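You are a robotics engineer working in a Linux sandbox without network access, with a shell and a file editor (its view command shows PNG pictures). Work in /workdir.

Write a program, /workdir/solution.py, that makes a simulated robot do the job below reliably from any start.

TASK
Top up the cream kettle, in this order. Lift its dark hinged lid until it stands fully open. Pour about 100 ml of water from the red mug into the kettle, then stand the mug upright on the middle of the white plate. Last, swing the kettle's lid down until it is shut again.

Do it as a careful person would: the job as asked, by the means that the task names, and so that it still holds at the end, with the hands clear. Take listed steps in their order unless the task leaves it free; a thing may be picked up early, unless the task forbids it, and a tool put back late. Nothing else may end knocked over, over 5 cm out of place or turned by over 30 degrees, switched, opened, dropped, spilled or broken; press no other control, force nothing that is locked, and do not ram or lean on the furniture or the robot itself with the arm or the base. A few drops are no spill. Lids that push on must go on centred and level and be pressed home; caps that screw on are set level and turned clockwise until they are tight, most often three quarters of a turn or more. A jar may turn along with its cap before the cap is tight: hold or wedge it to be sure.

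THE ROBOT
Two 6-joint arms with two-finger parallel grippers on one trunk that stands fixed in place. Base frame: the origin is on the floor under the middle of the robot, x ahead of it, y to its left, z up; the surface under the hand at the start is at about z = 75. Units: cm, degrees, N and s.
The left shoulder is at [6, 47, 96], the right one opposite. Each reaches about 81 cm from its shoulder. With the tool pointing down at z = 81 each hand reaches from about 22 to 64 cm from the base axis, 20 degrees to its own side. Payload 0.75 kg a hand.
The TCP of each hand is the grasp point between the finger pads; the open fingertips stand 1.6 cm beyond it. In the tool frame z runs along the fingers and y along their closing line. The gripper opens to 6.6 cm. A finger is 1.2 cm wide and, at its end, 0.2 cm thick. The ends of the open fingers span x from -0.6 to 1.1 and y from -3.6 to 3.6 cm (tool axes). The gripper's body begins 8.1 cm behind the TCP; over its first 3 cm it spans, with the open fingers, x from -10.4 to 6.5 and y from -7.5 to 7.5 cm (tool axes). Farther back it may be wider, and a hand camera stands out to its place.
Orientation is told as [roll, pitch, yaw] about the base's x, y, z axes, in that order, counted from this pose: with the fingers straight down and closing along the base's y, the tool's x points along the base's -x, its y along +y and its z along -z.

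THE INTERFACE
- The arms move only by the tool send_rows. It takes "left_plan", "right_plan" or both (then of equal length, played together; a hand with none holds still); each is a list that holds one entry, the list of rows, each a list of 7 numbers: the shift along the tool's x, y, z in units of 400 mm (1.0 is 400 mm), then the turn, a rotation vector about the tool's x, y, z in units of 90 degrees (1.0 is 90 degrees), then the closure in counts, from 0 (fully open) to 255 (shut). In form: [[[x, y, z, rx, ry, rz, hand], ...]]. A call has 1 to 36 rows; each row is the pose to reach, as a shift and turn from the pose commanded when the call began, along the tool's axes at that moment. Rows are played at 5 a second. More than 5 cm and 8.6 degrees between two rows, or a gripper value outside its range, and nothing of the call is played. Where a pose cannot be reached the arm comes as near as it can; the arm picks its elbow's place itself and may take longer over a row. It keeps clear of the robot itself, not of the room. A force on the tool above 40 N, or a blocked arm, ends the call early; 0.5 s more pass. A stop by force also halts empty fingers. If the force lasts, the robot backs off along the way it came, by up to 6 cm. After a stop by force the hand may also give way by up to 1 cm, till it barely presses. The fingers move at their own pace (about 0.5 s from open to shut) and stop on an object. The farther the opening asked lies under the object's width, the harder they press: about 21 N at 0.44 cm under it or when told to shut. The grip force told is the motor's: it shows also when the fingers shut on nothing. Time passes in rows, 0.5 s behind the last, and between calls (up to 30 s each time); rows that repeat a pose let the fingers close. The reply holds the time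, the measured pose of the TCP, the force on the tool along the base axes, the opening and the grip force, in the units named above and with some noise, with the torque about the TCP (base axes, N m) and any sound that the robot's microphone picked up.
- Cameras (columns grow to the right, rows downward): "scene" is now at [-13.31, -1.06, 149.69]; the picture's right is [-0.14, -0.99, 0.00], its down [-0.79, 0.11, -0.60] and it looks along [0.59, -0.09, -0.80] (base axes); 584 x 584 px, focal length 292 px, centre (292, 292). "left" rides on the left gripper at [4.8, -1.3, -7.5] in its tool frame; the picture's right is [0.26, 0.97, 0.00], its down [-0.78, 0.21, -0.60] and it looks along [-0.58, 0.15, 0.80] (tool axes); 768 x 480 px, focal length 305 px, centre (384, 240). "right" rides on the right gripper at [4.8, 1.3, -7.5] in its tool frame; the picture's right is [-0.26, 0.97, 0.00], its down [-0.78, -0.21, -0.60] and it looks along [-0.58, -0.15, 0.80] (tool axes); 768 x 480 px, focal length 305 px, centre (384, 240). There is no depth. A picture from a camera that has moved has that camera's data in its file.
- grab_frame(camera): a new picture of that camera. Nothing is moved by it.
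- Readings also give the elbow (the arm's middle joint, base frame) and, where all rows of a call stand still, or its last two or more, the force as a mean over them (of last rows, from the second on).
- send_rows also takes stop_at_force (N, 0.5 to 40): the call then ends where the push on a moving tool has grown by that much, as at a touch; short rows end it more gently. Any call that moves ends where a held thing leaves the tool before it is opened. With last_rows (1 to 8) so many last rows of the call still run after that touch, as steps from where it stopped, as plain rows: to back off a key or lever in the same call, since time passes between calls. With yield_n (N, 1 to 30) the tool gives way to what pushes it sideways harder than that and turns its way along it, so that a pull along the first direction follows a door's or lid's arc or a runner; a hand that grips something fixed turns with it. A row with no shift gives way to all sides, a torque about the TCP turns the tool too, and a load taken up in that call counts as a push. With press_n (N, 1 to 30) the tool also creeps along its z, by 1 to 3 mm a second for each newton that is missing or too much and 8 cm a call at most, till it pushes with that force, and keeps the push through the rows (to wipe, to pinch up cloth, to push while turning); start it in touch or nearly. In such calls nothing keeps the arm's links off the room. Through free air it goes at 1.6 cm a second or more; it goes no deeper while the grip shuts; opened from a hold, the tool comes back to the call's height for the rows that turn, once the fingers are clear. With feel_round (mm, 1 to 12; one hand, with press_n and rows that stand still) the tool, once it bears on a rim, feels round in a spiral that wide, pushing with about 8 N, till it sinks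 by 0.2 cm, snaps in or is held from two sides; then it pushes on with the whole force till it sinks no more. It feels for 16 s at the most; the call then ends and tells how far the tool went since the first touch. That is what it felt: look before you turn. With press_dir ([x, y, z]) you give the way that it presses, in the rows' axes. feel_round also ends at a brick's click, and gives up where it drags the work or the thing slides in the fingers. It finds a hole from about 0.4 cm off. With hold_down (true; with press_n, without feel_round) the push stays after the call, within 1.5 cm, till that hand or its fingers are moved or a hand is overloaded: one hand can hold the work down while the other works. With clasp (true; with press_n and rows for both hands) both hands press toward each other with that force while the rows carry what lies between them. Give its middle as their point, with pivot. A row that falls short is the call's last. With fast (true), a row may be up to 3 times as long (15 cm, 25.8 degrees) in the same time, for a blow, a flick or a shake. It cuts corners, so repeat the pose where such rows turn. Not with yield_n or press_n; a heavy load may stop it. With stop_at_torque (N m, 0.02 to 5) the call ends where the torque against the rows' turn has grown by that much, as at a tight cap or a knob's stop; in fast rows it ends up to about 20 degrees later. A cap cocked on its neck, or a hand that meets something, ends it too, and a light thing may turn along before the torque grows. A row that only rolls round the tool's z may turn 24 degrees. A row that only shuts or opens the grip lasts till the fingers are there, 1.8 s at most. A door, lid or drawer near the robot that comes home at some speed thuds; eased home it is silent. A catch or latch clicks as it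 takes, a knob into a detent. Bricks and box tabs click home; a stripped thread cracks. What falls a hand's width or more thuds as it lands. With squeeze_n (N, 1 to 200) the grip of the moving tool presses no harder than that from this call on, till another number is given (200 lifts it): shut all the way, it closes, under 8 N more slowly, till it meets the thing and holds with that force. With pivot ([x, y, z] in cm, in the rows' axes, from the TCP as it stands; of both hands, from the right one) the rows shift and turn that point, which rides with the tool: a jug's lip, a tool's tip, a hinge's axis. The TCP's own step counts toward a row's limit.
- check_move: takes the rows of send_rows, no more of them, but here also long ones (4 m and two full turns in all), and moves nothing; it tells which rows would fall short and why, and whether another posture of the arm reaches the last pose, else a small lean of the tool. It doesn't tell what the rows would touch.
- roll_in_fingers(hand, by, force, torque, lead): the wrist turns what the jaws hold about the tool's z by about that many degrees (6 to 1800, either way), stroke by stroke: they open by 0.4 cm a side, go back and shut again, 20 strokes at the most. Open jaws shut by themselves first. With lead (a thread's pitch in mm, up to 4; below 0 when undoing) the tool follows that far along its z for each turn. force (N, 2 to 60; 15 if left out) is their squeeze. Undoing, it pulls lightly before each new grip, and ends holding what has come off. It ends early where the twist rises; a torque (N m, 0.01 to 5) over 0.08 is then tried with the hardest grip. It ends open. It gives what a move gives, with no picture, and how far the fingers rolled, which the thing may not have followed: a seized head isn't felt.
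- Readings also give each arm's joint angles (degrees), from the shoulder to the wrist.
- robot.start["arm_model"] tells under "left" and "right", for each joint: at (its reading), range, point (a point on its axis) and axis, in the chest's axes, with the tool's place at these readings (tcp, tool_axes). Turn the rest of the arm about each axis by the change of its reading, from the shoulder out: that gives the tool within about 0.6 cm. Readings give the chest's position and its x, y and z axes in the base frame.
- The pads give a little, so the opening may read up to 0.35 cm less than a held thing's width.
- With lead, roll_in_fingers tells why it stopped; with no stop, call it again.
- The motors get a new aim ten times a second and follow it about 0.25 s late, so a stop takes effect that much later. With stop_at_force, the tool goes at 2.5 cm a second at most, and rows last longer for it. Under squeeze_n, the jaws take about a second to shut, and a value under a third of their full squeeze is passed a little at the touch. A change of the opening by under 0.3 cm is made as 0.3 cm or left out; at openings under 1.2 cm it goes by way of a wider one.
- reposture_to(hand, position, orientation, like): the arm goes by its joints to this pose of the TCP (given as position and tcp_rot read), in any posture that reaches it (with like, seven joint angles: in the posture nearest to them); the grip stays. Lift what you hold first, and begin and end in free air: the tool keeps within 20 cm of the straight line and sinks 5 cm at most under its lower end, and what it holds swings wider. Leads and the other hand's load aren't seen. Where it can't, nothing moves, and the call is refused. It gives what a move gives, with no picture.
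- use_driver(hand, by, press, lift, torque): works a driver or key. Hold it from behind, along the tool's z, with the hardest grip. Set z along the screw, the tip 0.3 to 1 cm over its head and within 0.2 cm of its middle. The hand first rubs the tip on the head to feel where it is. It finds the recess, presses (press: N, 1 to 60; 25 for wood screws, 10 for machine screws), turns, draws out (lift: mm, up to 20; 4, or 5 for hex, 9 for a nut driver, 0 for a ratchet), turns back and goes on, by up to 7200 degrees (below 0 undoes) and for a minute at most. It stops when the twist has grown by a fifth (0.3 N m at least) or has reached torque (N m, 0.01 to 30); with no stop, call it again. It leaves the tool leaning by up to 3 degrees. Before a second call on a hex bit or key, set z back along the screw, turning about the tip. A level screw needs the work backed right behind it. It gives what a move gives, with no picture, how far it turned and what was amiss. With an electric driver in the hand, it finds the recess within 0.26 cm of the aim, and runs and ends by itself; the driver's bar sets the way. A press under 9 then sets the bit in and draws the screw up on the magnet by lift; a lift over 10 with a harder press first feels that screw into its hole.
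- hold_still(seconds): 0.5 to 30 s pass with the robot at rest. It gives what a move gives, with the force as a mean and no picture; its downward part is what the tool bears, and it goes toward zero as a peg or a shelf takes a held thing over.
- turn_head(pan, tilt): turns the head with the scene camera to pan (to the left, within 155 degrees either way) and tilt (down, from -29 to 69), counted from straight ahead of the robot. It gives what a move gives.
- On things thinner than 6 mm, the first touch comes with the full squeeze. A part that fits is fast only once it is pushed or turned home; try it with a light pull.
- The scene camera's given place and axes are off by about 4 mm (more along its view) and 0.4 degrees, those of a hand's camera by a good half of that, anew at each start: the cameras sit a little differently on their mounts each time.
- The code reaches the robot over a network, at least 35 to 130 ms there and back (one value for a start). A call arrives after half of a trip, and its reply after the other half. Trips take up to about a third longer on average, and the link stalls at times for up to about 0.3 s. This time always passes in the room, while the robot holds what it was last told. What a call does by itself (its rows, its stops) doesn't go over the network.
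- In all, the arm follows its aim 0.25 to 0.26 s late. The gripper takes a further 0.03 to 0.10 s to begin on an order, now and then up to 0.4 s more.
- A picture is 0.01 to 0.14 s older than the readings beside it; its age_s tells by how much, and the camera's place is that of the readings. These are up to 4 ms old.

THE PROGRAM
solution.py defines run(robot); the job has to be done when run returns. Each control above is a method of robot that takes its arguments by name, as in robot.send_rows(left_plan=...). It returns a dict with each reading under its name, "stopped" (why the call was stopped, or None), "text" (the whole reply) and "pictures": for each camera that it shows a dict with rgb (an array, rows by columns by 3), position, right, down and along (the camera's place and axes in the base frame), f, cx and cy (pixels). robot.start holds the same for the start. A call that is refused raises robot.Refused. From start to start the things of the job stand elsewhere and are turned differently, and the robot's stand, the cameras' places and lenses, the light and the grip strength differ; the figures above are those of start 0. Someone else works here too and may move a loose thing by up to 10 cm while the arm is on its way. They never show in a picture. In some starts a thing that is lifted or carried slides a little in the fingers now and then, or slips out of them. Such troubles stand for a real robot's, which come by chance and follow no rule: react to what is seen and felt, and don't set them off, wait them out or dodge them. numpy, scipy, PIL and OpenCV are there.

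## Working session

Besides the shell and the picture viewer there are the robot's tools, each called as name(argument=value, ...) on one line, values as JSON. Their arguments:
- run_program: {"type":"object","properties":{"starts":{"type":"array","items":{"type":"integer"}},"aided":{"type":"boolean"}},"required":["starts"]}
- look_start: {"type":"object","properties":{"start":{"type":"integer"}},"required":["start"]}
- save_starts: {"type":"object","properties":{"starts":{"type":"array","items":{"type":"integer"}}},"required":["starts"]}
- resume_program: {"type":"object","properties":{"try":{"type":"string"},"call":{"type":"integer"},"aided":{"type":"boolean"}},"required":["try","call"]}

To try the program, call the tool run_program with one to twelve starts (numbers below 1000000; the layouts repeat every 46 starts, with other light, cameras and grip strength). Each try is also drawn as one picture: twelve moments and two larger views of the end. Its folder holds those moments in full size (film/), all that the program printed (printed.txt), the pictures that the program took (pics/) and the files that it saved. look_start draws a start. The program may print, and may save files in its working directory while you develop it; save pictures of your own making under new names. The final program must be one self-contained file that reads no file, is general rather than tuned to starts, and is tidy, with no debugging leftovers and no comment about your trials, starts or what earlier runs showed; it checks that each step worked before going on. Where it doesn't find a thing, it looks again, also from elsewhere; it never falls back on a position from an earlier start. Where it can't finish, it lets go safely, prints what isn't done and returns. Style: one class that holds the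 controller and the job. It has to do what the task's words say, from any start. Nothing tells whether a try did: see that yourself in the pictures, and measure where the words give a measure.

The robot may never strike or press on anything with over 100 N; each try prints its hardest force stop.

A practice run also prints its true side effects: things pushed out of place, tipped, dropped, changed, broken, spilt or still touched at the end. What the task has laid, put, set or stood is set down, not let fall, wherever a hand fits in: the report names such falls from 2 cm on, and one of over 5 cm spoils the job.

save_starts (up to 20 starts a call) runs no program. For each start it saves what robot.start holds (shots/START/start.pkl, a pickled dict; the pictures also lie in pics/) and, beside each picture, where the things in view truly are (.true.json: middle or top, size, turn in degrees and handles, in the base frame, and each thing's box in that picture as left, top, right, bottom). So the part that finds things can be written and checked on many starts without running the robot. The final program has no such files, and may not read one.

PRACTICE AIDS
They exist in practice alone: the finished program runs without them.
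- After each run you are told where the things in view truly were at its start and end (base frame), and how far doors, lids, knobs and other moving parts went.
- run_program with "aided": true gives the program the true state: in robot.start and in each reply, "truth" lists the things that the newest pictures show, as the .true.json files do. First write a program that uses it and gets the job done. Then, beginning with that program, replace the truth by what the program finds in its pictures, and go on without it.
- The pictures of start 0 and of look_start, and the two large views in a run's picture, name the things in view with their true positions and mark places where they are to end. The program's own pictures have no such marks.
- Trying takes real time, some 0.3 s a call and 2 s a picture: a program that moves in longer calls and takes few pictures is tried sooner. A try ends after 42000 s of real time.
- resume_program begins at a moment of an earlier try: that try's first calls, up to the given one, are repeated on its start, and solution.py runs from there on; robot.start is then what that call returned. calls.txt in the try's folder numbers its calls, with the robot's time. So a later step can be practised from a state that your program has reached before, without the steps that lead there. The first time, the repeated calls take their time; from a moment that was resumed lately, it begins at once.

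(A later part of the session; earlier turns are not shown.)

```bash
cd /workdir; cat src/d_plan.py
```

```text
# ---------------------------------------------------------------- grips and paths

PAD = np.array([0.2, 0, 0.7])
RIM_DEPTH = 1.7
TOO_COSTLY = 25.0
BACK = shift(Z, -4.5)
PRY_OPENING, KNOB_OPENING, FORK_OPENING, RIM_OPENING = 2.0, 4.6, 5.6, 3.2


def path_strain(hand, paths):
    """The worst strain along each path; a path on which a joint would have to go the other way round is ruled out."""
    jumps = np.abs(np.diff(joints_of(hand, paths), axis=-2)).max((-1, -2))
    return np.where(jumps < 100, strain(hand, paths).max(-1), np.inf)


def cheapest(costs, further_cost):
    """The index and total of the cheapest choice; further costs are worked out only while they can matter."""
    best = 0, np.inf
    for index in np.argsort(costs):
        if costs[index] >= min(best[1], TOO_COSTLY):
            break
        best = min(best, (index, costs[index] + further_cost(index)), key=lambda choice: choice[1])
    return best


def knob_grip(lid_angle, swivel, lean_shut, lean_open):
    """The tool on the lid's knob, in the kettle's frame; the knob may pivot between the pads as the lid rises."""
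    lean = lean_shut + (lean_open - lean_shut) * ramp(lid_angle, 0, LID_OPEN)
    return lid_pose(lid_angle) @ shift(KNOB) @ turn(Z, swivel) @ DOWN @ turn(Y, lean) @ shift(-PAD)


def plan_knob(hand, kettle):
    """The cost of swinging the lid by its knob, and the best (swivel, lean_shut, lean_open) for it."""
    leans = range(-50, 51, 10)
    grips = combinations(range(0, 360, 10), leans, leans)
    paths = kettle @ knob_grip(np.linspace(0, LID_OPEN + 6, 8), *grips[..., None])
    paths = np.concatenate([paths[:, :1] @ BACK, paths, paths[:, -1:] @ BACK], 1)
    pivoting = np.abs(grips[2] - grips[1])
    costs = path_strain(hand, paths) + (pivoting / 45) ** 2 + ((grips[1] - 10) / 45) ** 2 + (grips[2] / 55) ** 4
    room, body = cKDTree(place(kettle, kettle_shape(0.7)[0])), hand_shape(2.0)
    index, cost = cheapest(costs, lambda i: crowding(hand, paths[i], room, body, 4.0).max())
    return cost, grips[:, index]


def pry_grip(swivel, side, lean):
    """The fingertips between the kettle's rim and the lid's knob, in the kettle's frame, set to spread the two apart."""
    return (shift(KNOB) @ turn(Z, swivel) @ shift(np.array([-2.6, 0, -1.6])) @ turn(Y, 142) @ turn(Z, 90 * side)
            @ turn(Y, lean) @ shift(np.array([-PAD[0], 0, -0.85])))


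def plan_pry(hand, kettle):
    """The cost of prying the lid off its catch, and the best grip for it."""
    swivel, side, lean = combinations(range(-30, 31, 5), (-1, 1), range(-65, 66, 5))
    grips = pry_grip(swivel, side, lean)
    costs = path_strain(hand, kettle @ np.stack([grips @ BACK, grips], 1)) + (swivel / 20) ** 2 + (lean / 35) ** 2 + (lean / 55) ** 8
    return costs.min(), grips[costs.argmin()]


def plan_press(hand, kettle):
    """The cost of setting the shut fingertips on the lid beside its knob, and the best pose for it."""
    beside, swivel, lean = combinations((-2.4, 2.4), range(0, 360, 15), range(-40, 41, 10))
    touches = (shift(np.array([-3.0, 0, 1.0])) @ shift(Y, beside) @ turn(Z, swivel) @ DOWN @ turn(Y, lean)
               @ shift(np.array([-PAD[0], 0, -1.6])))
    paths = kettle @ np.stack([touches @ BACK, touches], 1)
    costs = (path_strain(hand, paths) + (lean / 30) ** 2 + ramp(joints_of(hand, paths[:, 1])[:, 2], 90, 50)
             + crowding(hand, paths[:, 1], cKDTree(place(kettle, KNOB[None])), hand_shape(1.0, 0), 2.0))
    return costs.min(), touches[costs.argmin()]


def fork_path(side, shutting):
    """The open fingers astride the lid's front edge, in the kettle's frame: the lower one goes in at the spout.

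    Each stage gives the lid's angle, the lower fingertip's x and z in the lid's frame, and the fingers' slope. To
    shut the lid the fork sits deeper, so that the upper finger draws it over.
    """
    gap = [(LID_AJAR, -8.5, 4.3, 55), (LID_AJAR, -5.4, 0.4, 55), (LID_AJAR, -3.7, -1.2, 55), (14, -2.2, -1.5, 50)]
    if shutting:
        stages = (gap + [(45, -1.6, -0.5, 50), (LID_OPEN, 1.0, -0.9, 55), (LID_OPEN, -6.5, -2.2, 55)])[::-1]
    else:
        stages = gap + [(45, -1.6, 0, 42), (LID_OPEN + 2, -2.0, 0, 35), (LID_OPEN, -5.0, -3.5, 35)]
    angle, x, z, slope = ndimage.zoom(np.array(stages, float), ((6 * len(stages) - 5) / len(stages), 1), order=1).T
    tips = spot(lid_pose(angle) @ shift(X, x) @ shift(Z, z))
    return (shift(tips) @ turn(Y, 90 + slope) @ shift(np.array([-FORK_OPENING / 2, 0, -1.6])) @ turn(Z, 90 * side)
            @ shift(X, -PAD[0]))


def plan_fork(hand, kettle, shutting):
    """The cost of swinging the lid with the open fingers, and the best path for it."""
    paths = np.array([fork_path(side, shutting) for side in (-1, 1)])
    costs = path_strain(hand, kettle @ paths) + 2.5
    return costs.min(), paths[costs.argmin()]


def rim_grip(azimuth, side, lean):
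    """The tool pinching the mug's wall, in the mug's frame; a positive lean brings the camera over the mug."""
    return (turn(Z, azimuth) @ shift(np.array([(MUG_R + MUG_INNER_R) / 2, 0, -RIM_DEPTH])) @ turn(Z, 90 * side)
            @ DOWN @ turn(Y, lean) @ shift(X, -PAD[0]))


def rim_grips(hand, mug, room):
    """Grips all round a standing mug, and what each costs."""
    azimuth, side, lean = combinations(range(60, 301, 30), (-1, 1), (-28, -14, 0, 12))
    grips = rim_grip(azimuth, side, lean)
    paths = mug @ np.stack([shift(Z, 6) @ grips, grips], 1)
    return grips, path_strain(hand, paths) + crowding(hand, paths, room, hand_shape(2.0), 4.5).max(1) + (lean / 30) ** 2


def kept_at(tilt):
    """How much water stays in the mug at a tilt."""
    across = (np.arange(200) - 99.5) / 100 * MUG_INNER_R
    slope = np.radians(tilt)[..., None]
    depths = np.maximum(MUG_DEPTH + BRIM / np.cos(slope) - (MUG_INNER_R + across) * np.tan(slope), 0)
    return ML_PER_CM * np.average(depths, -1, np.sqrt(MUG_INNER_R ** 2 - across ** 2))


def pouring_tilts(volume, keep):
    """Five tilts: one that is safe for carrying, then from just short of the first water on till keep is left."""
    tilts = np.arange(89.0, -1, -1)
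    brimming, last = np.interp([volume, keep], kept_at(tilts), tilts)
    ready = min(brimming - 9, 55)
    return np.r_[ready - 18, np.linspace(ready, last, 4)]


def pouring(hand, kettle, tilts, aim, lip, least_height, drawn_back):
    """The mug tipping toward a heading over the point of its rim at the azimuth lip, which stays over the kettle.

    At the first tilts, before water comes, it keeps back a little and may be drawn toward the shoulder.
    """
    slope, dry = np.radians(np.maximum(tilts, 30)), ramp(tilts, tilts[0] + 17, tilts[0])
    past_middle, off_lid = 0.6 - 3 * dry, np.interp(least_height, [6.5, 12.5], [2, 0.5]) * np.sin(np.radians(aim))
    height = np.maximum((MOUTH_R + past_middle) / np.tan(slope) + 2.4 / np.sin(slope), least_height)
    return (shift(unit(SHOULDERS[hand] - spot(kettle)), drawn_back * dry) @ kettle @ turn(Z, aim) @ shift(X, past_middle)
            @ shift(Y, off_lid) @ shift(Z, height) @ turn(Y, tilts) @ shift(X, -MUG_R) @ turn(Z, -lip))


def plan_pour(hand, kettle, mug, grip, tilts, room):
    """The cost of pouring from a mug with a grip, and the best (aim, lip, least_height, drawn_back) for it."""
    ways = combinations(range(0, 360, 10), range(75, 286, 15), (3.5, 6.5, 9.5, 12.5, 15.5), (0, 6))
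    askew = np.abs(wrap(ways[1] - bearing(-spot(grip))))
    ways, askew = ways[:, askew < 95], askew[askew < 95]
    paths = pouring(hand, kettle, tilts, *ways[..., None]) @ grip
    costs = (path_strain(hand, paths) + (askew / 90) ** 2 + (ways[2] - 3.5) / 4 + ways[3] / 20
             + np.abs(joints_of(hand, paths[:, 0]) - joints_of(hand, mug @ grip)).max(1) / 300)
    body = np.vstack([hand_shape(2.5, 0.5), place(invert(grip), mug_shape(1.6)[0])])
    index, cost = cheapest(costs, lambda i: crowding(hand, paths[i], room, body, 3.0).max())
    return cost, ways[:, index]


def plan_take(hand, kettle, mug, tilts, room):
    """The cost of taking a standing mug and pouring from it, and the best grip for both."""
    grips, costs = rim_grips(hand, mug, room)
    index, cost = cheapest(costs, lambda i: plan_pour(hand, kettle, mug, grips[i], tilts, room)[0])
    return cost, grips[index]


def plan_carry(hand, mug, goal, room):
    """The cost of carrying a standing mug to a goal, and the best grip for it."""
    grips, costs = rim_grips(hand, mug, room)
    costs += rim_grips(hand, goal, room)[1] + np.abs(joints_of(hand, goal @ grips) - joints_of(hand, mug @ grips)).max(1) / 200
    return costs.min(), grips[costs.argmin()]


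def best_plan(plans, purpose):
    """The cheapest of some (cost, ...) plans, without its cost."""
    cost, *plan = min(plans, key=lambda plan: plan[0])
    if cost >= TOO_COSTLY:
        raise RuntimeError(f"no arm reaches well enough to {purpose}")
    return plan


def viewpoints(hand, name, thing, camera_in_tool, room, count):
    """Tool poses from which the hand camera sees a thing well, with the wrist in postures as unlike as can be."""
    slants = (22, 30, 38) if name == "mug" else (10, 25, 40, 55)
    around, slant, distance, roll, higher, aside = combinations(range(0, 360, 20), slants, (16, 19, 24), range(0, 360, 30),
                                                                (0, 10, 20), (-22, 0, 22))
    cameras = (thing @ turn(Z, around) @ turn(Y, slant) @ shift(Z, distance) @ DOWN @ turn(Z, roll)
               @ turn(Y, aside) @ turn(X, -higher))
    tools = cameras @ invert(camera_in_tool)
    sight_lines = np.linspace(spot(cameras), spot(thing), 14)[:-3]
    costs = (strain(hand, tools) + np.abs(distance - 19) / 7 + np.abs(higher - 10) / 16 + np.abs(aside) / 35
             + ramp(slant, 40, 70) + unease(ramp(room.query(sight_lines, distance_upper_bound=3)[0].min(0), 0.8, 2)))
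    if name == "kettle":  # from over the handle, the knob hides the spout
        costs += 0.5 * ramp(slant * np.cos(np.radians(around)), 20, 35)
    for limit in (0.4, 1, 1.6, 2.5, 5):
        good = costs < limit
        good[good] = costs[good] + crowding(hand, tools[good], room, hand_shape(2.5, FULL_OPENING), 6.0) < limit
        if good.sum() > 3 * (count - 1):
            break
    tools = tools[good]
    if len(tools) < count:
        raise RuntimeError(f"the {hand} hand can't get a look")
    postures = joints_of(hand, tools) * [0, 0, 0, 1, 1.5, 0.4]
    chosen = [length(postures - postures.mean(0)).argmin()]
    while len(chosen) < count:
        chosen.append(length(postures[:, None] - postures[chosen]).min(1).argmax())
    return tools[sorted(chosen, key=lambda index: postures[index, 5])]


def fit_offsets(hand, joints, seen_from_tool, guess):
    """The joints' zero errors and the camera's shift that make sightings of a standing thing agree, and the misses."""
    def sightings(x):
        return tool_of(hand, joints + x[:6]) @ shift(x[6:]) @ seen_from_tool

    def residuals(x):
        poses = sightings(x)
        middle, yaws = spot(poses).mean(0), wrap(yaw_of(poses) - yaw_of(guess))
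        return np.r_[(spot(poses) - middle).ravel() / 0.15, (middle - spot(guess)) / [1.0, 1.0, 0.1],
                     np.degrees(poses[:, :2, 2]).ravel() / 3, yaws / 8, x / [2.5, 0.7, 0.7, 4, 2, 2.5, 0.25, 0.25, 0.3]]

    x = optimize.least_squares(residuals, np.zeros(9), loss="soft_l1").x
    return x[:6], x[6:], length(spot(sightings(x)) - np.median(spot(sightings(x)), 0))
```

```bash
cd /workdir; cat src/e_ctrl.py
```

```text
# ---------------------------------------------------------------- the controller and the job

class KettleJob:
    def __init__(self, robot):
        self.robot = robot
        self.readings = robot.start
        self.offsets = {hand: np.zeros(6) for hand in SHOULDERS}
        self.camera_shift = {hand: np.zeros(3) for hand in SHOULDERS}
        self.calibrated = set()
        self.commanded = {hand: self.joints(hand) for hand in SHOULDERS}
        self.aimed = {hand: self.tool(hand) for hand in SHOULDERS}
        self.opening = {hand: FULL_OPENING for hand in SHOULDERS}
        self.worker = None  # the hand that is out over the table
        self.way_out = None  # while its fingers are at a thing: the opening and the pose that free them
        self.mug_in_tool = None  # while it holds the mug
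        self.tipping = None  # while it tips the mug: the mug's path
        self.things, self.overview = {}, None
        self.lid_angle, self.clicked = 0.0, False
        self.first_volume = None
        self.rng = np.random.default_rng(0)

    # ------------------------------------------------------------ moving

    def joints(self, hand):
        """The joint angles that go with the tool's pose as the motors read it."""
        roll, pitch, yaw = self.readings[hand + "_tcp_rot"]
        return joints_of(hand, upright(self.readings[hand + "_position"], yaw) @ turn(Y, pitch) @ turn(X, roll) @ DOWN)

    def tool(self, hand):
        return tool_of(hand, self.joints(hand) + self.offsets[hand])

    def width(self, hand):
        return self.readings[hand + "_gripper_width"]

    def send(self, hand, commands, openings=None):
        steps = invert(tool_of(hand, self.commanded[hand])) @ tool_of(hand, np.array(commands))
        closure = 255 * ramp(np.full(len(steps), self.opening[hand]) if openings is None else openings, FULL_OPENING, 0)
        rows = np.column_stack([spot(steps) / 40, twist_of(steps) / 90, closure])
        self.readings = self.robot.send_rows(**{hand + "_plan": [rows.tolist()]})
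        self.commanded[hand] = commands[-1]
        self.clicked |= "click" in str(self.readings.get("heard"))
        if self.readings["stopped"] or "out of reach" in self.readings["text"]:
            self.commanded[hand], self.aimed[hand] = self.joints(hand), self.tool(hand)
            raise RuntimeError(f"the {hand} arm was stopped: {self.readings['stopped'] or 'out of reach'}")

    def grip(self, hand, opening, gently_to=None):
        """Moves the fingers to an opening by small steps; from gently_to on they go at once."""
        start, end = min(self.width(hand), FULL_OPENING), opening if gently_to is None else gently_to
        openings = np.r_[np.linspace(start, end, int(abs(end - start) / 0.5) + 2)[1:], 3 * [opening]]
        self.opening[hand] = opening
        self.send(hand, [self.commanded[hand]] * len(openings), openings)

    def pinch(self, hand, least, most):
        self.grip(hand, 0, most)
        if not least < self.width(hand) < most or self.readings[hand + "_grip_force"] < 10:
            raise RuntimeError(f"the {hand} fingers didn't get a good hold")

    def move(self, hand, poses, pace=1.0, touching=False):
        """Eases the tool along a path, making up for the joints' zero errors, sag and friction.

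        In free air the path starts where the tool is. In touch with something it starts where the tool was last
        aimed, so that the push doesn't build up from move to move. Without a pace, each pose takes one row.
        """
        poses = np.array([self.aimed[hand] if touching else self.tool(hand), *poses])
        before = joints_of(hand, poses[0]) - self.offsets[hand]
        lag = np.clip(self.commanded[hand] - before, -JOINT_PLAY - 1.2, JOINT_PLAY + 1.2)
        play = np.clip(lag - JOINT_SAG, -JOINT_PLAY, JOINT_PLAY)
        sag = lag - play
        self.aimed[hand] = poses[-1]
        for rows in eased(poses, pace) if pace else [poses[1:]]:
            commands = []
            for joints in joints_of(hand, rows) - self.offsets[hand]:
                play = np.clip(play + np.clip(6 * (joints - before), -1.2, 1.2), -JOINT_PLAY, JOINT_PLAY)
                commands.append(joints + sag + play)
                before = joints
            self.send(hand, commands)

    def settle(self, hand, pose, tolerance=0.2, pace=0.4):
        for _ in range(3):
            self.move(hand, [pose], pace)
            if length(spot(self.tool(hand)) - spot(pose)) < tolerance:
                return

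    def shape(self, name, gap):
        return kettle_shape(gap, self.lid_angle) if name == "kettle" else mug_shape(gap) if name == "mug" else plate_shape(gap)

    def room(self, *names):
        return cKDTree(np.vstack([place(self.things[name], self.shape(name, 0.8)[0]) for name in names or self.things]))

    def travel(self, hand, goal):
        """Takes a hand to a pose by a clear way, after parking the other one."""
        if self.worker != hand:
            self.park()
        self.worker = hand
        body, room, pace = hand_shape(2.0, max(self.opening[hand], self.width(hand))), self.room(), 1.0
        if self.mug_in_tool is not None:
            body, room, pace = np.vstack([body, place(self.mug_in_tool, mug_shape(1.2)[0])]), self.room("kettle", "plate"), 0.55
        for leg in route(hand, self.tool(hand), goal, room, body, self.rng, self.mug_in_tool):
            self.move(hand, leg[1:], pace)

    def stand_aside(self, hand):
        """Draws a raised arm in and swings it about its shoulder, out of the head camera's view of the table."""
        parked = joints_of(hand, parking(hand))
        for moving in ([0, 1, 1, 1, 1, 0], [1, 0, 0, 0, 0, 1]):
            for _ in range(8):
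                joints = joints_of(hand, self.tool(hand))
                try:
                    self.move(hand, tool_of(hand, np.linspace(joints, np.where(moving, parked, joints), 20)[1:]))
                    break
                except RuntimeError:  # the friction of an outstretched arm can read as a push
                    continue

    def park(self):
        if self.worker:
            self.travel(self.worker, parking(self.worker))
            self.worker = None

    def reach(self, hand, name, above, grip, opening):
        """Brings the fingers to a grip on a thing by way of a pose above it, with a last look from there."""
        self.opening[hand] = opening
        self.travel(hand, self.things[name] @ above)
        if (name == "kettle" and self.lid_angle == LID_OPEN) or not self.locate(hand, name):
            self.confirm(name)
        self.way_out = opening, invert(grip) @ above
        self.settle(hand, self.things[name] @ shift(spot(above) - spot(grip), 0.6) @ grip)
        self.settle(hand, self.things[name] @ grip, 0.15)

    def let_go(self):
        (opening, step), hand = self.way_out, self.worker
        self.grip(hand, opening)
        self.move(hand, [self.tool(hand) @ step], 0.5)
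        self.way_out = None

    # ------------------------------------------------------------ looking

    def picture(self, camera):
        """A new picture; a hand camera's place is corrected by its arm's calibration."""
        view = dict(self.robot.grab_frame(camera=camera)["pictures"][camera])
        keys = "right", "down", "along", "position"
        view["pose"] = np.vstack([np.column_stack([view[key] for key in keys]), [0, 0, 0, 1]])
        if camera in SHOULDERS:
            in_tool = shift(self.camera_shift[camera]) @ invert(tool_of(camera, self.joints(camera))) @ view["pose"]
            view["pose"] = self.tool(camera) @ in_tool
        view.update(zip(keys, view["pose"][:3].T))
        if camera in SHOULDERS:
            view["hidden"] = finger_mask(view, self.tool(camera), self.width(camera))
        return view

    def survey(self):
        """Finds the things with the head camera, turning the head to look again for any that it misses."""
        self.park()
        found = {}
        pan, tilt = self.robot.start["head pan, tilt"]
        for aside, lower in ((0, 0), (20, -5), (-20, -5), (0, -10)):
            if aside or lower:
                self.readings = self.robot.turn_head(pan=pan + aside, tilt=tilt + lower)
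            self.overview = self.picture("scene")
            found = {**find_things(self.overview), **found}
            if len(found) == 3:
                self.things = {name: match["pose"] for name, match in found.items()}
                return
        raise RuntimeError("can't see the " + " or the ".join(sorted({"kettle", "mug", "plate"} - set(found))))

    def confirm(self, name):
        """Makes sure with the head camera that no table has come to light where a thing was."""
        points, colours = self.shape(name, 0.3)
        points = place(self.things[name], points[colours != DARK])
        points = points[render(self.overview, points)]
        then, now = (bare_share(view, colour_maps(view), points) for view in (self.overview, self.picture("scene")))
        if now > then + 0.08:
            raise RuntimeError(f"the {name} isn't where it was")

    def sighting(self, hand, name, view):
        """A standing thing's pose in a hand camera's picture, or None if it isn't near where it was.

        The kettle shows either its lid or its open mouth, which tells how the lid stands.
        """
        if name == "kettle":
            image, outlines = brightness(view), [lid_edges(spot(invert(self.things[name]) @ view["pose"])), MOUTH_RIM]
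        else:
            image, outlines = warmth(view), [MUG_RIM if name == "mug" else PLATE_RIM]
        scales, leeway = [1.0], STANDING
        if hand not in self.calibrated:
            outlines, scales, leeway = outlines[:1], np.arange(0.86, 1.17, 0.025), LOOSE
        pose, share, outline = max(((*fit_edges(view, image, edges, rough, leeway), edges) for edges in outlines
                                    for rough in search_edges(view, image, edges, self.things[name], 5.0, scales)),
                                   key=lambda fit: fit[1])
        if share < 0.55:
            return None
        if name == "kettle":
            self.lid_angle = LID_OPEN if outline is MOUTH_RIM else min(self.lid_angle, LID_AJAR)
        return pose

    def locate(self, hand, name):
        """Takes a thing's place from a new picture of a hand camera; returns the picture if it shows the thing."""
        view = self.picture(hand)
        pose = self.sighting(hand, name, view)
        if pose is None:
            return None
        self.things[name] = upright(spot(pose), yaw_of(pose) + (handle_turn(view, pose) if name == "mug" else 0))
        return view

    def visit(self, hand, name, count):
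        """Takes a hand's camera to one viewpoint of a thing after another."""
        camera = invert(self.tool(hand)) @ self.picture(hand)["pose"]
        self.opening[hand] = FULL_OPENING
        for pose in viewpoints(hand, name, self.things[name], camera, self.room(), count):
            self.travel(hand, pose)
            yield

    def calibrate(self, hand):
        """Looks at a thing in easy reach in several postures to learn the zero errors of an arm's joints."""
        if hand in self.calibrated:
            return
        name = "kettle" if hand == "left" else "mug"
        joints, seen = [], []
        for _ in self.visit(hand, name, 6):
            sighting = self.sighting(hand, name, self.picture(hand))
            if sighting is not None:
                joints.append(self.joints(hand))
                seen.append(invert(self.tool(hand)) @ sighting)
        if len(seen) < 5:
            raise RuntimeError(f"the {name} isn't where it was")
        offsets, camera_shift, misses = fit_offsets(hand, np.array(joints), np.array(seen), self.things[name])
        if np.sum(misses < 0.35) < 4:
            raise RuntimeError(f"the looks at the {name} don't agree")
        self.offsets[hand], self.camera_shift[hand] = offsets, camera_shift
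        self.calibrated.add(hand)

    def inspect(self, hand, name):
        """Locates a thing from close by, and from other sides if the first look doesn't show it."""
        self.calibrate(hand)
        for count in (1, 3):
            if any(self.locate(hand, name) for _ in self.visit(hand, name, count)):
                return
            self.confirm(name)
        raise RuntimeError(f"the {name} isn't as it should be")

    def gauge(self, hand):
        """How much water the standing mug holds."""
        self.calibrate(hand)
        views = (self.locate(hand, "mug") for _ in self.visit(hand, "mug", 4))
        depths = [water_depth(view, self.things["mug"]) for view in views if view]
        if len(depths) < 3:
            raise RuntimeError("can't see into the mug")
        return ML_PER_CM * (MUG_DEPTH - np.median(depths))
```

```bash
cd /workdir; cat src/f_lid.py src/g_job.py; ls runs | tail -20
```

```text
    # ------------------------------------------------------------ the lid

    def unlatch(self):
        """Spreads the lid off its catch, which may hold more than the kettle weighs."""
        grip, hand = best_plan([(*plan_pry(hand, self.things["kettle"]), hand) for hand in SHOULDERS], "free the lid")
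        self.inspect(hand, "kettle")
        if self.lid_angle == LID_OPEN:
            return
        self.reach(hand, "kettle", grip @ BACK, grip, PRY_OPENING)
        self.grip(hand, 4.8)
        rim = -MOUTH_R * X
        for angle in range(5, 26, 5):
            if self.width(hand) < 4.2:
                self.move(hand, [self.things["kettle"] @ shift(rim) @ turn(Y, -angle) @ shift(-rim) @ grip], 0.4, touching=True)
        if self.width(hand) < 4.2:
            raise RuntimeError("the lid's catch didn't give")
        self.lid_angle = LID_AJAR
        self.let_go()

    def swing_by_knob(self, hand, grip, angle):
        hold = knob_grip(self.lid_angle, *grip)
        self.reach(hand, "kettle", hold @ BACK, hold, KNOB_OPENING)
        self.pinch(hand, 1.85, 2.9)
        self.grip(hand, self.width(hand) - 0.12)  # lightly, so that the knob can pivot
        arc = np.linspace(self.lid_angle, angle + 5 * np.sign(angle - self.lid_angle), 20)
        self.move(hand, self.things["kettle"] @ knob_grip(arc[1:], *grip), 0.5, touching=True)
        self.let_go()

    def swing_by_fork(self, hand, path, _):
        self.reach(hand, "kettle", path[0], path[6], FORK_OPENING)
        self.way_out = FORK_OPENING, BACK
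        for stage in path[7:].reshape(-1, 6, 4, 4):
            self.move(hand, self.things["kettle"] @ stage, 0.35, touching=True)
        self.way_out = None

    def swing_lid(self, angle):
        kettle, plans = self.things["kettle"], []
        for hand in SHOULDERS:
            plans += [(*plan_knob(hand, kettle), hand, self.swing_by_knob),
                      (*plan_fork(hand, kettle, angle < self.lid_angle), hand, self.swing_by_fork)]
        way, hand, swing = best_plan(plans, "swing the lid")
        self.inspect(hand, "kettle")
        if self.lid_angle == angle:
            return
        try:
            swing(hand, way, angle)
        finally:
            self.lid_angle = LID_OPEN  # keep clear of it till it has been seen
        self.inspect(hand, "kettle")
        if self.lid_angle != angle:
            raise RuntimeError("the lid didn't follow the hand")

    def open_lid(self):
        self.unlatch()
        self.swing_lid(LID_OPEN)
        self.clicked = False

    def shut_lid(self):
        if self.lid_angle == LID_OPEN:
            self.swing_lid(LID_AJAR)
        touch, hand = best_plan([(*plan_press(hand, self.things["kettle"]), hand) for hand in SHOULDERS], "press the lid home")
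        self.inspect(hand, "kettle")
        self.reach(hand, "kettle", shift(Z, 5) @ touch, shift(Z, 1) @ touch, 0)
        for depth in (1, 2, 3, 4):
            self.move(hand, [shift(Z, -depth) @ self.things["kettle"] @ touch], 0.3, touching=True)
            if self.clicked:
                break
        self.move(hand, [shift(Z, 1) @ self.things["kettle"] @ touch], 0.4, touching=True)
        self.let_go()
        if not self.clicked:
            raise RuntimeError("the lid didn't click home")
        self.park()

    # ------------------------------------------------------------ the mug

    def held_mug(self):
        return self.tool(self.worker) @ self.mug_in_tool

    def see_hold(self):
        """Takes from a picture how the mug sits in the fingers now; tells whether that could be seen."""
        view, tool = self.picture(self.worker), self.tool(self.worker)
        rim = edge(place(self.mug_in_tool, MUG_RIM[:, :3]))
        moved, share = max((fit_edges(view, warmth(view), rim, tool, IN_HAND, (1.2, 0.7, 0.35, 0.18, 0.1)[first:])
                            for first in (2, 0)), key=lambda fit: fit[1])
        if share > 0.5:
            self.mug_in_tool = invert(tool) @ moved @ self.mug_in_tool
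        return share > 0.5

    def check_hold(self):
        """Makes sure that the mug is held; tells whether it sits as it did."""
        before = self.mug_in_tool
        if self.width(self.worker) < 0.15 or not self.see_hold():
            raise RuntimeError("the mug doesn't sit well in the fingers")
        return paces(np.array([before, self.mug_in_tool]), 0.7, 6)[-1] < 1

    def pick_up(self, hand, grip):
        self.reach(hand, "mug", shift(Z, 6.5) @ grip, grip, RIM_OPENING)
        self.pinch(hand, 0.15, 1.6)
        self.mug_in_tool = invert(self.tool(hand)) @ self.things["mug"]
        self.move(hand, [shift(Z, 2.5) @ self.tool(hand)], 0.25)
        self.check_hold()

    def bring_over(self, goal):
        self.travel(self.worker, shift(Z, 4) @ goal @ invert(self.mug_in_tool))

    def set_down(self, goal):
        grip = invert(self.mug_in_tool)
        self.settle(self.worker, shift(Z, 1.2) @ goal @ grip, 0.25, 0.3)
        self.move(self.worker, [shift(Z, -0.6) @ goal @ grip], 0.15)
        self.things["mug"], self.mug_in_tool = goal, None
        self.way_out = RIM_OPENING, invert(grip) @ shift(Z, 6.5) @ grip
        self.let_go()

    def carry(self, goals):
        """The right hand takes the mug to the easiest of some poses."""
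        self.inspect("right", "mug")
        room = self.room("kettle", "plate")
        grip, goal = best_plan([(*plan_carry("right", self.things["mug"], goal, room), goal) for goal in goals], "carry the mug")
        self.pick_up("right", grip)
        self.bring_over(goal)
        self.check_hold()
        self.confirm("plate")
        self.set_down(goal)

    def shared_spot(self):
        """A bare place for the mug, as near to both shoulders as there is room."""
        view, maps = self.overview, colour_maps(self.overview)
        maps[WOOD, silhouette(view, place(self.things["mug"], mug_shape(1.0)[0]), 5)] = 1
        places = level_grid(np.array([41, 0, TABLE_Z]), 14, 1.0).reshape(-1, 3)
        costs = (np.max([length(places - shoulder) for shoulder in SHOULDERS.values()], 0)
                 - 100 * bare_share(view, maps, places[:, None] + lathe([(0, 0), (7.5, 0)], 1.0))
                 - 3 * np.minimum(self.room("kettle", "plate").query(places + 6 * Z)[0], 13))
        return places[costs.argmin()] + MUG_HEIGHT * Z

    def choose_pourer(self, tilts):
        """The hand that pours best; where that helps much, the mug is first set down within easy reach of both."""
        kettle, room, spare = self.things["kettle"], self.room("kettle", "plate"), self.shared_spot()
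        stands = [self.things["mug"]] + [upright(spare, yaw) for yaw in (0, 120, 240)]
        options = list(itertools.product(range(len(stands)), SHOULDERS))
        index, cost = cheapest([2.0 * (stand > 0) for stand, _ in options],
                               lambda i: plan_take(options[i][1], kettle, stands[options[i][0]], tilts, room)[0])
        stand, hand = best_plan([(cost, *options[index])], "pour")
        if stand:
            self.carry([stands[stand]])
        return hand

    def tip(self, hand, tilts):
        """Brings the held mug over the kettle and tips it, briskly at first, since a trickle would cling to its wall."""
        kettle, room = self.things["kettle"], self.room("kettle", "plate")
        flowing = np.unique(np.minimum(tilts[1] + np.cumsum([0.6, 1.2] + 8 * [1.8] + 26 * [0.8]), tilts[-1]))
        for _ in range(3):
            way, = best_plan([plan_pour(hand, kettle, self.held_mug(), invert(self.mug_in_tool), tilts, room)], "pour")
            mugs = pouring(hand, kettle, np.r_[np.linspace(*tilts[:2], 9), flowing], *way)
            self.travel(hand, mugs[0] @ invert(self.mug_in_tool))
            if self.check_hold():
                break
        self.confirm("kettle")
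        self.tipping = mugs
        self.move(hand, mugs[:9] @ invert(self.mug_in_tool), 0.2)
        self.check_hold()
        self.settle(hand, mugs[8] @ invert(self.mug_in_tool), 0.6, 0.1)
        self.move(hand, mugs[9:] @ invert(self.mug_in_tool), None, touching=True)
        self.readings = self.robot.hold_still(seconds=5)
        self.check_hold()

    def put_back(self):
        """Rights the held mug over the kettle and stands it where it was taken."""
        if self.tipping is not None:
            passed = np.searchsorted(tilt_of(self.tipping), tilt_of(self.held_mug()) - 1)
            self.move(self.worker, self.tipping[:max(passed, 1)][::-1] @ invert(self.mug_in_tool), 0.35)
            self.tipping = None
        self.bring_over(self.things["mug"])
        self.see_hold()
        self.set_down(self.things["mug"])

    def pour(self):
        """Pours by tilt, and tells from the water's level before and after how much has gone."""
        if self.lid_angle != LID_OPEN:
            self.open_lid()
        hand = self.choose_pourer(pouring_tilts(1.5 * POUR_ML, POUR_ML / 2))
        self.inspect(hand, "kettle")
        if self.lid_angle != LID_OPEN:
            raise RuntimeError("the lid has fallen shut")
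        volume, overdo = self.gauge(hand), 0.0
        self.first_volume = self.first_volume or volume
        keep = max(self.first_volume - POUR_ML, 0)
        for _ in range(3):
            if volume < keep + 10:
                break
            tilts = pouring_tilts(volume, keep - overdo)
            grip, = best_plan([plan_take(hand, self.things["kettle"], self.things["mug"], tilts, self.room("kettle", "plate"))], "pour")
            self.pick_up(hand, grip)
            self.tip(hand, tilts)
            self.put_back()
            volume = self.gauge(hand)
            overdo += min(volume - keep, 20) * 0.7
        print(f"poured about {self.first_volume - volume:.0f} ml")
        if volume > keep + 15:
            raise RuntimeError("too little water has come out")

    def stand_mug_on_plate(self):
        for _ in range(3):
            self.inspect("right", "plate")
            middle = spot(self.things["plate"]) * [1, 1, 0] + (TABLE_Z + PLATE_WELL + MUG_HEIGHT) * Z
            self.carry(upright(np.tile(middle, (6, 1)), yaw_of(self.things["mug"]) + np.arange(0, 360, 60)))
            self.survey()
            if length((spot(self.things["mug"]) - spot(self.things["plate"]))[:2]) < 2.0:
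                return
        raise RuntimeError("the mug is off the plate's middle")

    # ------------------------------------------------------------ the job

    def come_clear(self):
        """Stands a held mug back where it was, frees the fingers and parks the hand."""
        if self.mug_in_tool is not None and self.width(self.worker) > 0.15:
            self.put_back()
        self.mug_in_tool = self.tipping = None
        if self.way_out:
            self.let_go()
        self.park()

    def attempt(self, step):
        """Tries a step a few times, with clear hands and a fresh look at the table after each trouble."""
        for again in range(6):
            try:
                if again:
                    self.come_clear()
                    self.survey()
                step()
                return True
            except (RuntimeError, self.robot.Refused) as trouble:
                print("trouble:", trouble)
        return False

    def run(self):
        steps = {"find the things": self.survey, "open the lid": self.open_lid, "pour the water": self.pour,
                 "stand the mug on the plate": self.stand_mug_on_plate, "shut the lid": self.shut_lid}
        for hand in SHOULDERS:
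            self.stand_aside(hand)
        for done, step in enumerate(steps.values()):
            if not self.attempt(step):
                self.attempt(self.come_clear)
                print("not done:", ", ".join(list(steps)[done:]))
                return
        print("done")


def run(robot):
    KettleJob(robot).run()
022_start2
022_start21
022_start3
022_start31
022_start34
022_start35
022_start7
023_start3
024_start3
025_start3
026_start3
027_start10
027_start34
027_start48
027_start49
027_start67
027_start77
028_start48
029_start48
030_start48
```

```bash
cd /workdir/dev; for f in mk.sh full.py res.py vt.py kset.py q16.py q15.py ed.py sm.sh lg.sh; do echo "=== $f"; cat $f; done
```

```text
=== mk.sh
#!/bin/bash
# mk.sh experiment.py -> solution.py
cd /workdir; cat src/[a-g]_*.py dev/harness.py dev/$1 > solution.py; python3 -c "import ast;ast.parse(open('/workdir/solution.py').read())"
=== full.py
def run(robot): dev_run(robot, Dev, lambda j, tap: j.run())
=== res.py
# res.py RUN CALL body.py : builds solution.py that resumes with the job state of that call
import sys,pickle,glob,base64,numpy as np
run,call,body=sys.argv[1],int(sys.argv[2]),sys.argv[3]
L=pickle.load(open(f'/workdir/runs/{run}/log.pkl','rb'))
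J=dict(L[call][1]['job']);N=L[min(call+1,len(L)-1)][1]['job']
for k in ('commanded','things','mug_in_tool','lid_angle','offsets','camera_shift','calibrated'): J[k]=N[k]
J.pop('holder')
op={'left':6.6,'right':6.6};worker=None
for t,r in L[1:call+1]:
    for h in op:
        if h+'_plan' in r['args']: op[h]=6.6*(1-r['args'][h+'_plan'][0][-1][6]/255);worker=h
J['opening']=op;J['worker']=worker
T={}
for t,r in L[:call+1]:
    for x in r.get('truth') or []:
        if x['name']=='mug' and x['size'][1]!=7.8: continue
        T[x['name']]=x
last=[r for t,r in L[:call+1] if 'left_position' in r][-1]
R={k:v for k,v in last.items() if k not in('pictures','job','args','truth')}
def lit(v):
    if isinstance(v,np.ndarray): return f'np.array({v.tolist()})'
    if isinstance(v,dict): return '{'+','.join(f'{k!r}:{lit(x)}' for k,x in v.items())+'}'
    if isinstance(v,np.floating): return repr(float(v))
    return repr(v)
src=''.join(open(f).read() for f in sorted(glob.glob('/workdir/src/[a-g]_*.py'))+['harness.py','full.py',body])
src+=f'''
STATE={lit(J)}
def _make(tap):
    tap.T={{**{T!r},**tap.T}}
    tap.start={{**{lit(R)},**tap.start}}
    j=Dev(tap);j.__dict__.update(STATE);return j
def run(robot): dev_run(robot,_make,body)
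'''
open('/workdir/solution.py','w').write(src);compile(src,'s','exec')
=== vt.py
import pickle,json,cv2,numpy as np
def load(s): return pickle.load(open(f'/workdir/shots/{s}/start.pkl','rb'))
def truth(s):
    T={}
    for c in ['scene','left','right']:
        for t in json.load(open(f'/workdir/shots/{s}/pics/000_{c}.true.json'))['things']: T.setdefault(t['name'],t)
    return T
def proj(p,X):
    D=np.asarray(X,float)-p['position']; z=D@p['along']
    return np.stack([p['cx']+p['f']*(D@p['right'])/z,p['cy']+p['f']*(D@p['down'])/z],-1)
def plan(p,c,half,n,rot=0):
    g=np.linspace(half,-half,n); X,Y=np.meshgrid(g,g,indexing='ij')
    cs,sn=np.cos(np.radians(rot)),np.sin(np.radians(rot))
    uv=proj(p,np.stack([c[0]+cs*X-sn*Y,c[1]+sn*X+cs*Y,np.full_like(X,c[2])],-1)).astype(np.float32)-.5
    return cv2.remap(p['rgb'],uv[...,0],uv[...,1],cv2.INTER_CUBIC)
def grid(ims,cols):
    ims=list(ims)
    while len(ims)%cols: ims.append(ims[0]*0)
    return np.vstack([np.hstack(ims[i:i+cols]) for i in range(0,len(ims),cols)])
def out(im,name='a'): cv2.imwrite(f'/workdir/v/{name}.png',im[:,:,::-1])
def label(im,t):
    im=np.ascontiguousarray(im); cv2.putText(im,str(t),(3,15),0,.5,(255,255,0),1); return im
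def log(run):
    import glob
    L=pickle.load(open(f'/workdir/runs/{run}/log.pkl','rb'));R=[a for f in sorted(glob.glob(f'/workdir/runs/{run}/rgb*.pkl')) for a in pickle.load(open(f,'rb'))]
    for p,a in zip([p for _,r in L for p in (r.get('pictures') or {}).values()],R): p['rgb']=a
    return L
def pics(run):
    L=log(run);P=[];last=L[0][1];T={}
    for i,(t,r) in enumerate(L):
        if 'left_position' in r: last=r
        for th in r.get('truth') or []:
            if th['name']=='mug' and th['size'][1]!=7.8: continue
            T[th['name']]=th
        if i:
            for c,p in r.get('pictures',{}).items(): P.append(dict(p,cam=c,tag=t,last=last,T=dict(T),job=r.get('job'),call=i))
    return P
def plane(p,o,a,b,ra,rb,s):
    A,B=np.meshgrid(np.arange(ra[0],ra[1],1/s),np.arange(rb[0],rb[1],1/s))
    uv=proj(p,o+A[...,None]*a+B[...,None]*b).astype(np.float32)-.5
    im=cv2.remap(p['rgb'],uv[...,0],uv[...,1],cv2.INTER_CUBIC)
    im=(255*(im/255.)**.55).astype(np.uint8)
    st=2 if s<40 else 1
    for x in range(int(ra[0]),int(ra[1]),st):
        cv2.putText(im,str(x),(int((x-ra[0])*s)-5,12),0,.4,(255,255,0),1)
        for y in range(int(rb[0]),int(rb[1]),st):
            cv2.circle(im,(int((x-ra[0])*s),int((y-rb[0])*s)),1,(255,0,0),-1)
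            if x==int(ra[0]): cv2.putText(im,str(y),(2,int((y-rb[0])*s)+4),0,.4,(255,255,0),1)
    return im
=== kset.py
from hv import *
import pickle,os
def kset(FIRST='016'):
    S=[]
    for f in sorted(glob.glob('/workdir/runs/0[1-9]*/log.pkl')):
        run=f.split('/')[-2]
        if run<FIRST or '023'<=run<'027' or '028'<=run<'031': continue
        try: P=vt.pics(run)
        except Exception as e: print(run,e);continue
        JJ=[p['job'] for p in P if p['job'] and 'calibrated' in p['job']]
        if not JJ: continue
        J=JJ[-1]
        for i,p in enumerate(P):
            if p['cam']=='scene' or p['cam'] not in J['calibrated'] or 'kettle' not in p['T'] or not p['tag'].endswith(('locate','calibrate')): continue
            q=corrected(p,J);k=true_kettle(p['T']);c=spot(invert(k)@q['pose'])
            if length(c)>27 or p['T']['kettle']['tilt']>1: continue
            u=project(q,spot(k))
            if not(60<u[0]<708 and 20<u[1]<460) or 'gauge' in p['tag'] or 'pick' in p['tag']: continue
            q.update(run=run,i=i,k=k,c=c,lid=p['T']['kettle lid']['now']);S.append(q)
    return S
=== q16.py
from kset import *
S=kset('027');ims=[];o=[]
def best(s,E,k): 
    f=brightness(s);return max((fit_edges(s,f,E,r,STANDING) for r in search_edges(s,f,E,k,5.,[1.])),key=lambda x:x[1])
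for s in S:
    if 'calib' in s['tag']: continue
    k=s['job']['things']['kettle'];E=lid_edges(spot(invert(k)@s['pose']))
    pl,a=best(s,E,k);pm,b=best(s,MOUTH_RIM,k)
    good,bad=(b,a) if s['lid']>70 else (a,b);o.append((s['lid'],good,bad))
    if s['lid']>70 or good<.62 or bad>good-.15:
        print(s['run'],s['i'],s['c'].round(),s['lid'],'%.2f %.2f'%(a,b),(spot(pm)-spot(s['k'])).round(1),round(wrap(yaw_of(pm)-yaw_of(s['k']))))
        im=draw(s,place(pl,E[:,:3]),col=(255,0,0));draw(s,place(pm,MOUTH_RIM[:,:3]),im);u,v=project(s,spot(s['k'])+2*Z)
        ims.append(vt.label(cv2.resize(cv2.getRectSubPix(im,(400,400),(float(u),float(v))),(280,280),interpolation=cv2.INTER_AREA),f"{s['run'][9:]} {s['i']} {a:.2f} {b:.2f}"))
vt.out(vt.grid(ims,5));print(len(o))
=== q15.py
from hv import *
ims=[]
for a in sys.argv[1:]:
    run,idx=a.split(':');H=[p for p in vt.pics(run) if 'see_hold' in p['tag']]
    for i in map(int,idx.split(',')):
        p=corrected(H[i]);rim=edge(place(p['job']['mug_in_tool'],MUG_RIM[:,:3]))
        moved,share=max((fit_edges(p,warmth(p),rim,p['tool'],IN_HAND,(1.2,0.7,0.35,0.18,0.1)[f:]) for f in (2,0)),key=lambda f:f[1])
        im=draw(p,place(p['tool']@p['job']['mug_in_tool'],circle(MUG_GLAZE_R,count=400)),col=(255,255,0));draw(p,place(moved@p['job']['mug_in_tool'],circle(MUG_GLAZE_R,count=900)),im)
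        ims.append(vt.label(cv2.resize(im,None,fx=.62,fy=.62,interpolation=cv2.INTER_AREA),f'{run} {i} {share:.2f}'))
vt.out(vt.grid(ims,3))
=== ed.py
def sub(f,a,b):
    f='/workdir/'+f;s=open(f).read(); assert s.count(a)==1,(f,a,s.count(a)); open(f,'w').write(s.replace(a,b))
def between(f,a,b,new):
    f='/workdir/'+f;s=open(f).read(); i=s.index(a); j=len(s) if b is None else s.index(b,i+1); open(f,'w').write(s[:i]+new+s[j:])
=== sm.sh
#!/bin/bash
# sm.sh RUNPREFIX [regex]: summary lines
cd /workdir/runs; for r in $1*; do echo "## $r"; grep -E "^==|Error" $r/dev.txt | grep -E "${2:-.}" | sed -E 's/^== //; s/ +/ /g; s/\[ /[/g; s/\. / /g' | cut -c1-170; done
=== lg.sh
#!/bin/bash
# lg.sh RUN FROM_REGEX [K|M] : compact log
f=/workdir/runs/$1/dev.txt
if [ "$3" = M ]; then c='s/\| lid.*M \[/M [/'; else c='s/ M \[[^]]*\] [-0-9.]+ [0-9]+//'; fi
sed -n "/$2/,\$p" $f | grep -v PIC | sed -E "$c; s/ t [0-9.]+ \[[^]]*\] e \[[^]]*\]//; s/body>//; s/>move//; s/ +/ /g; s/\[ /[/g" | cut -c1-200
```

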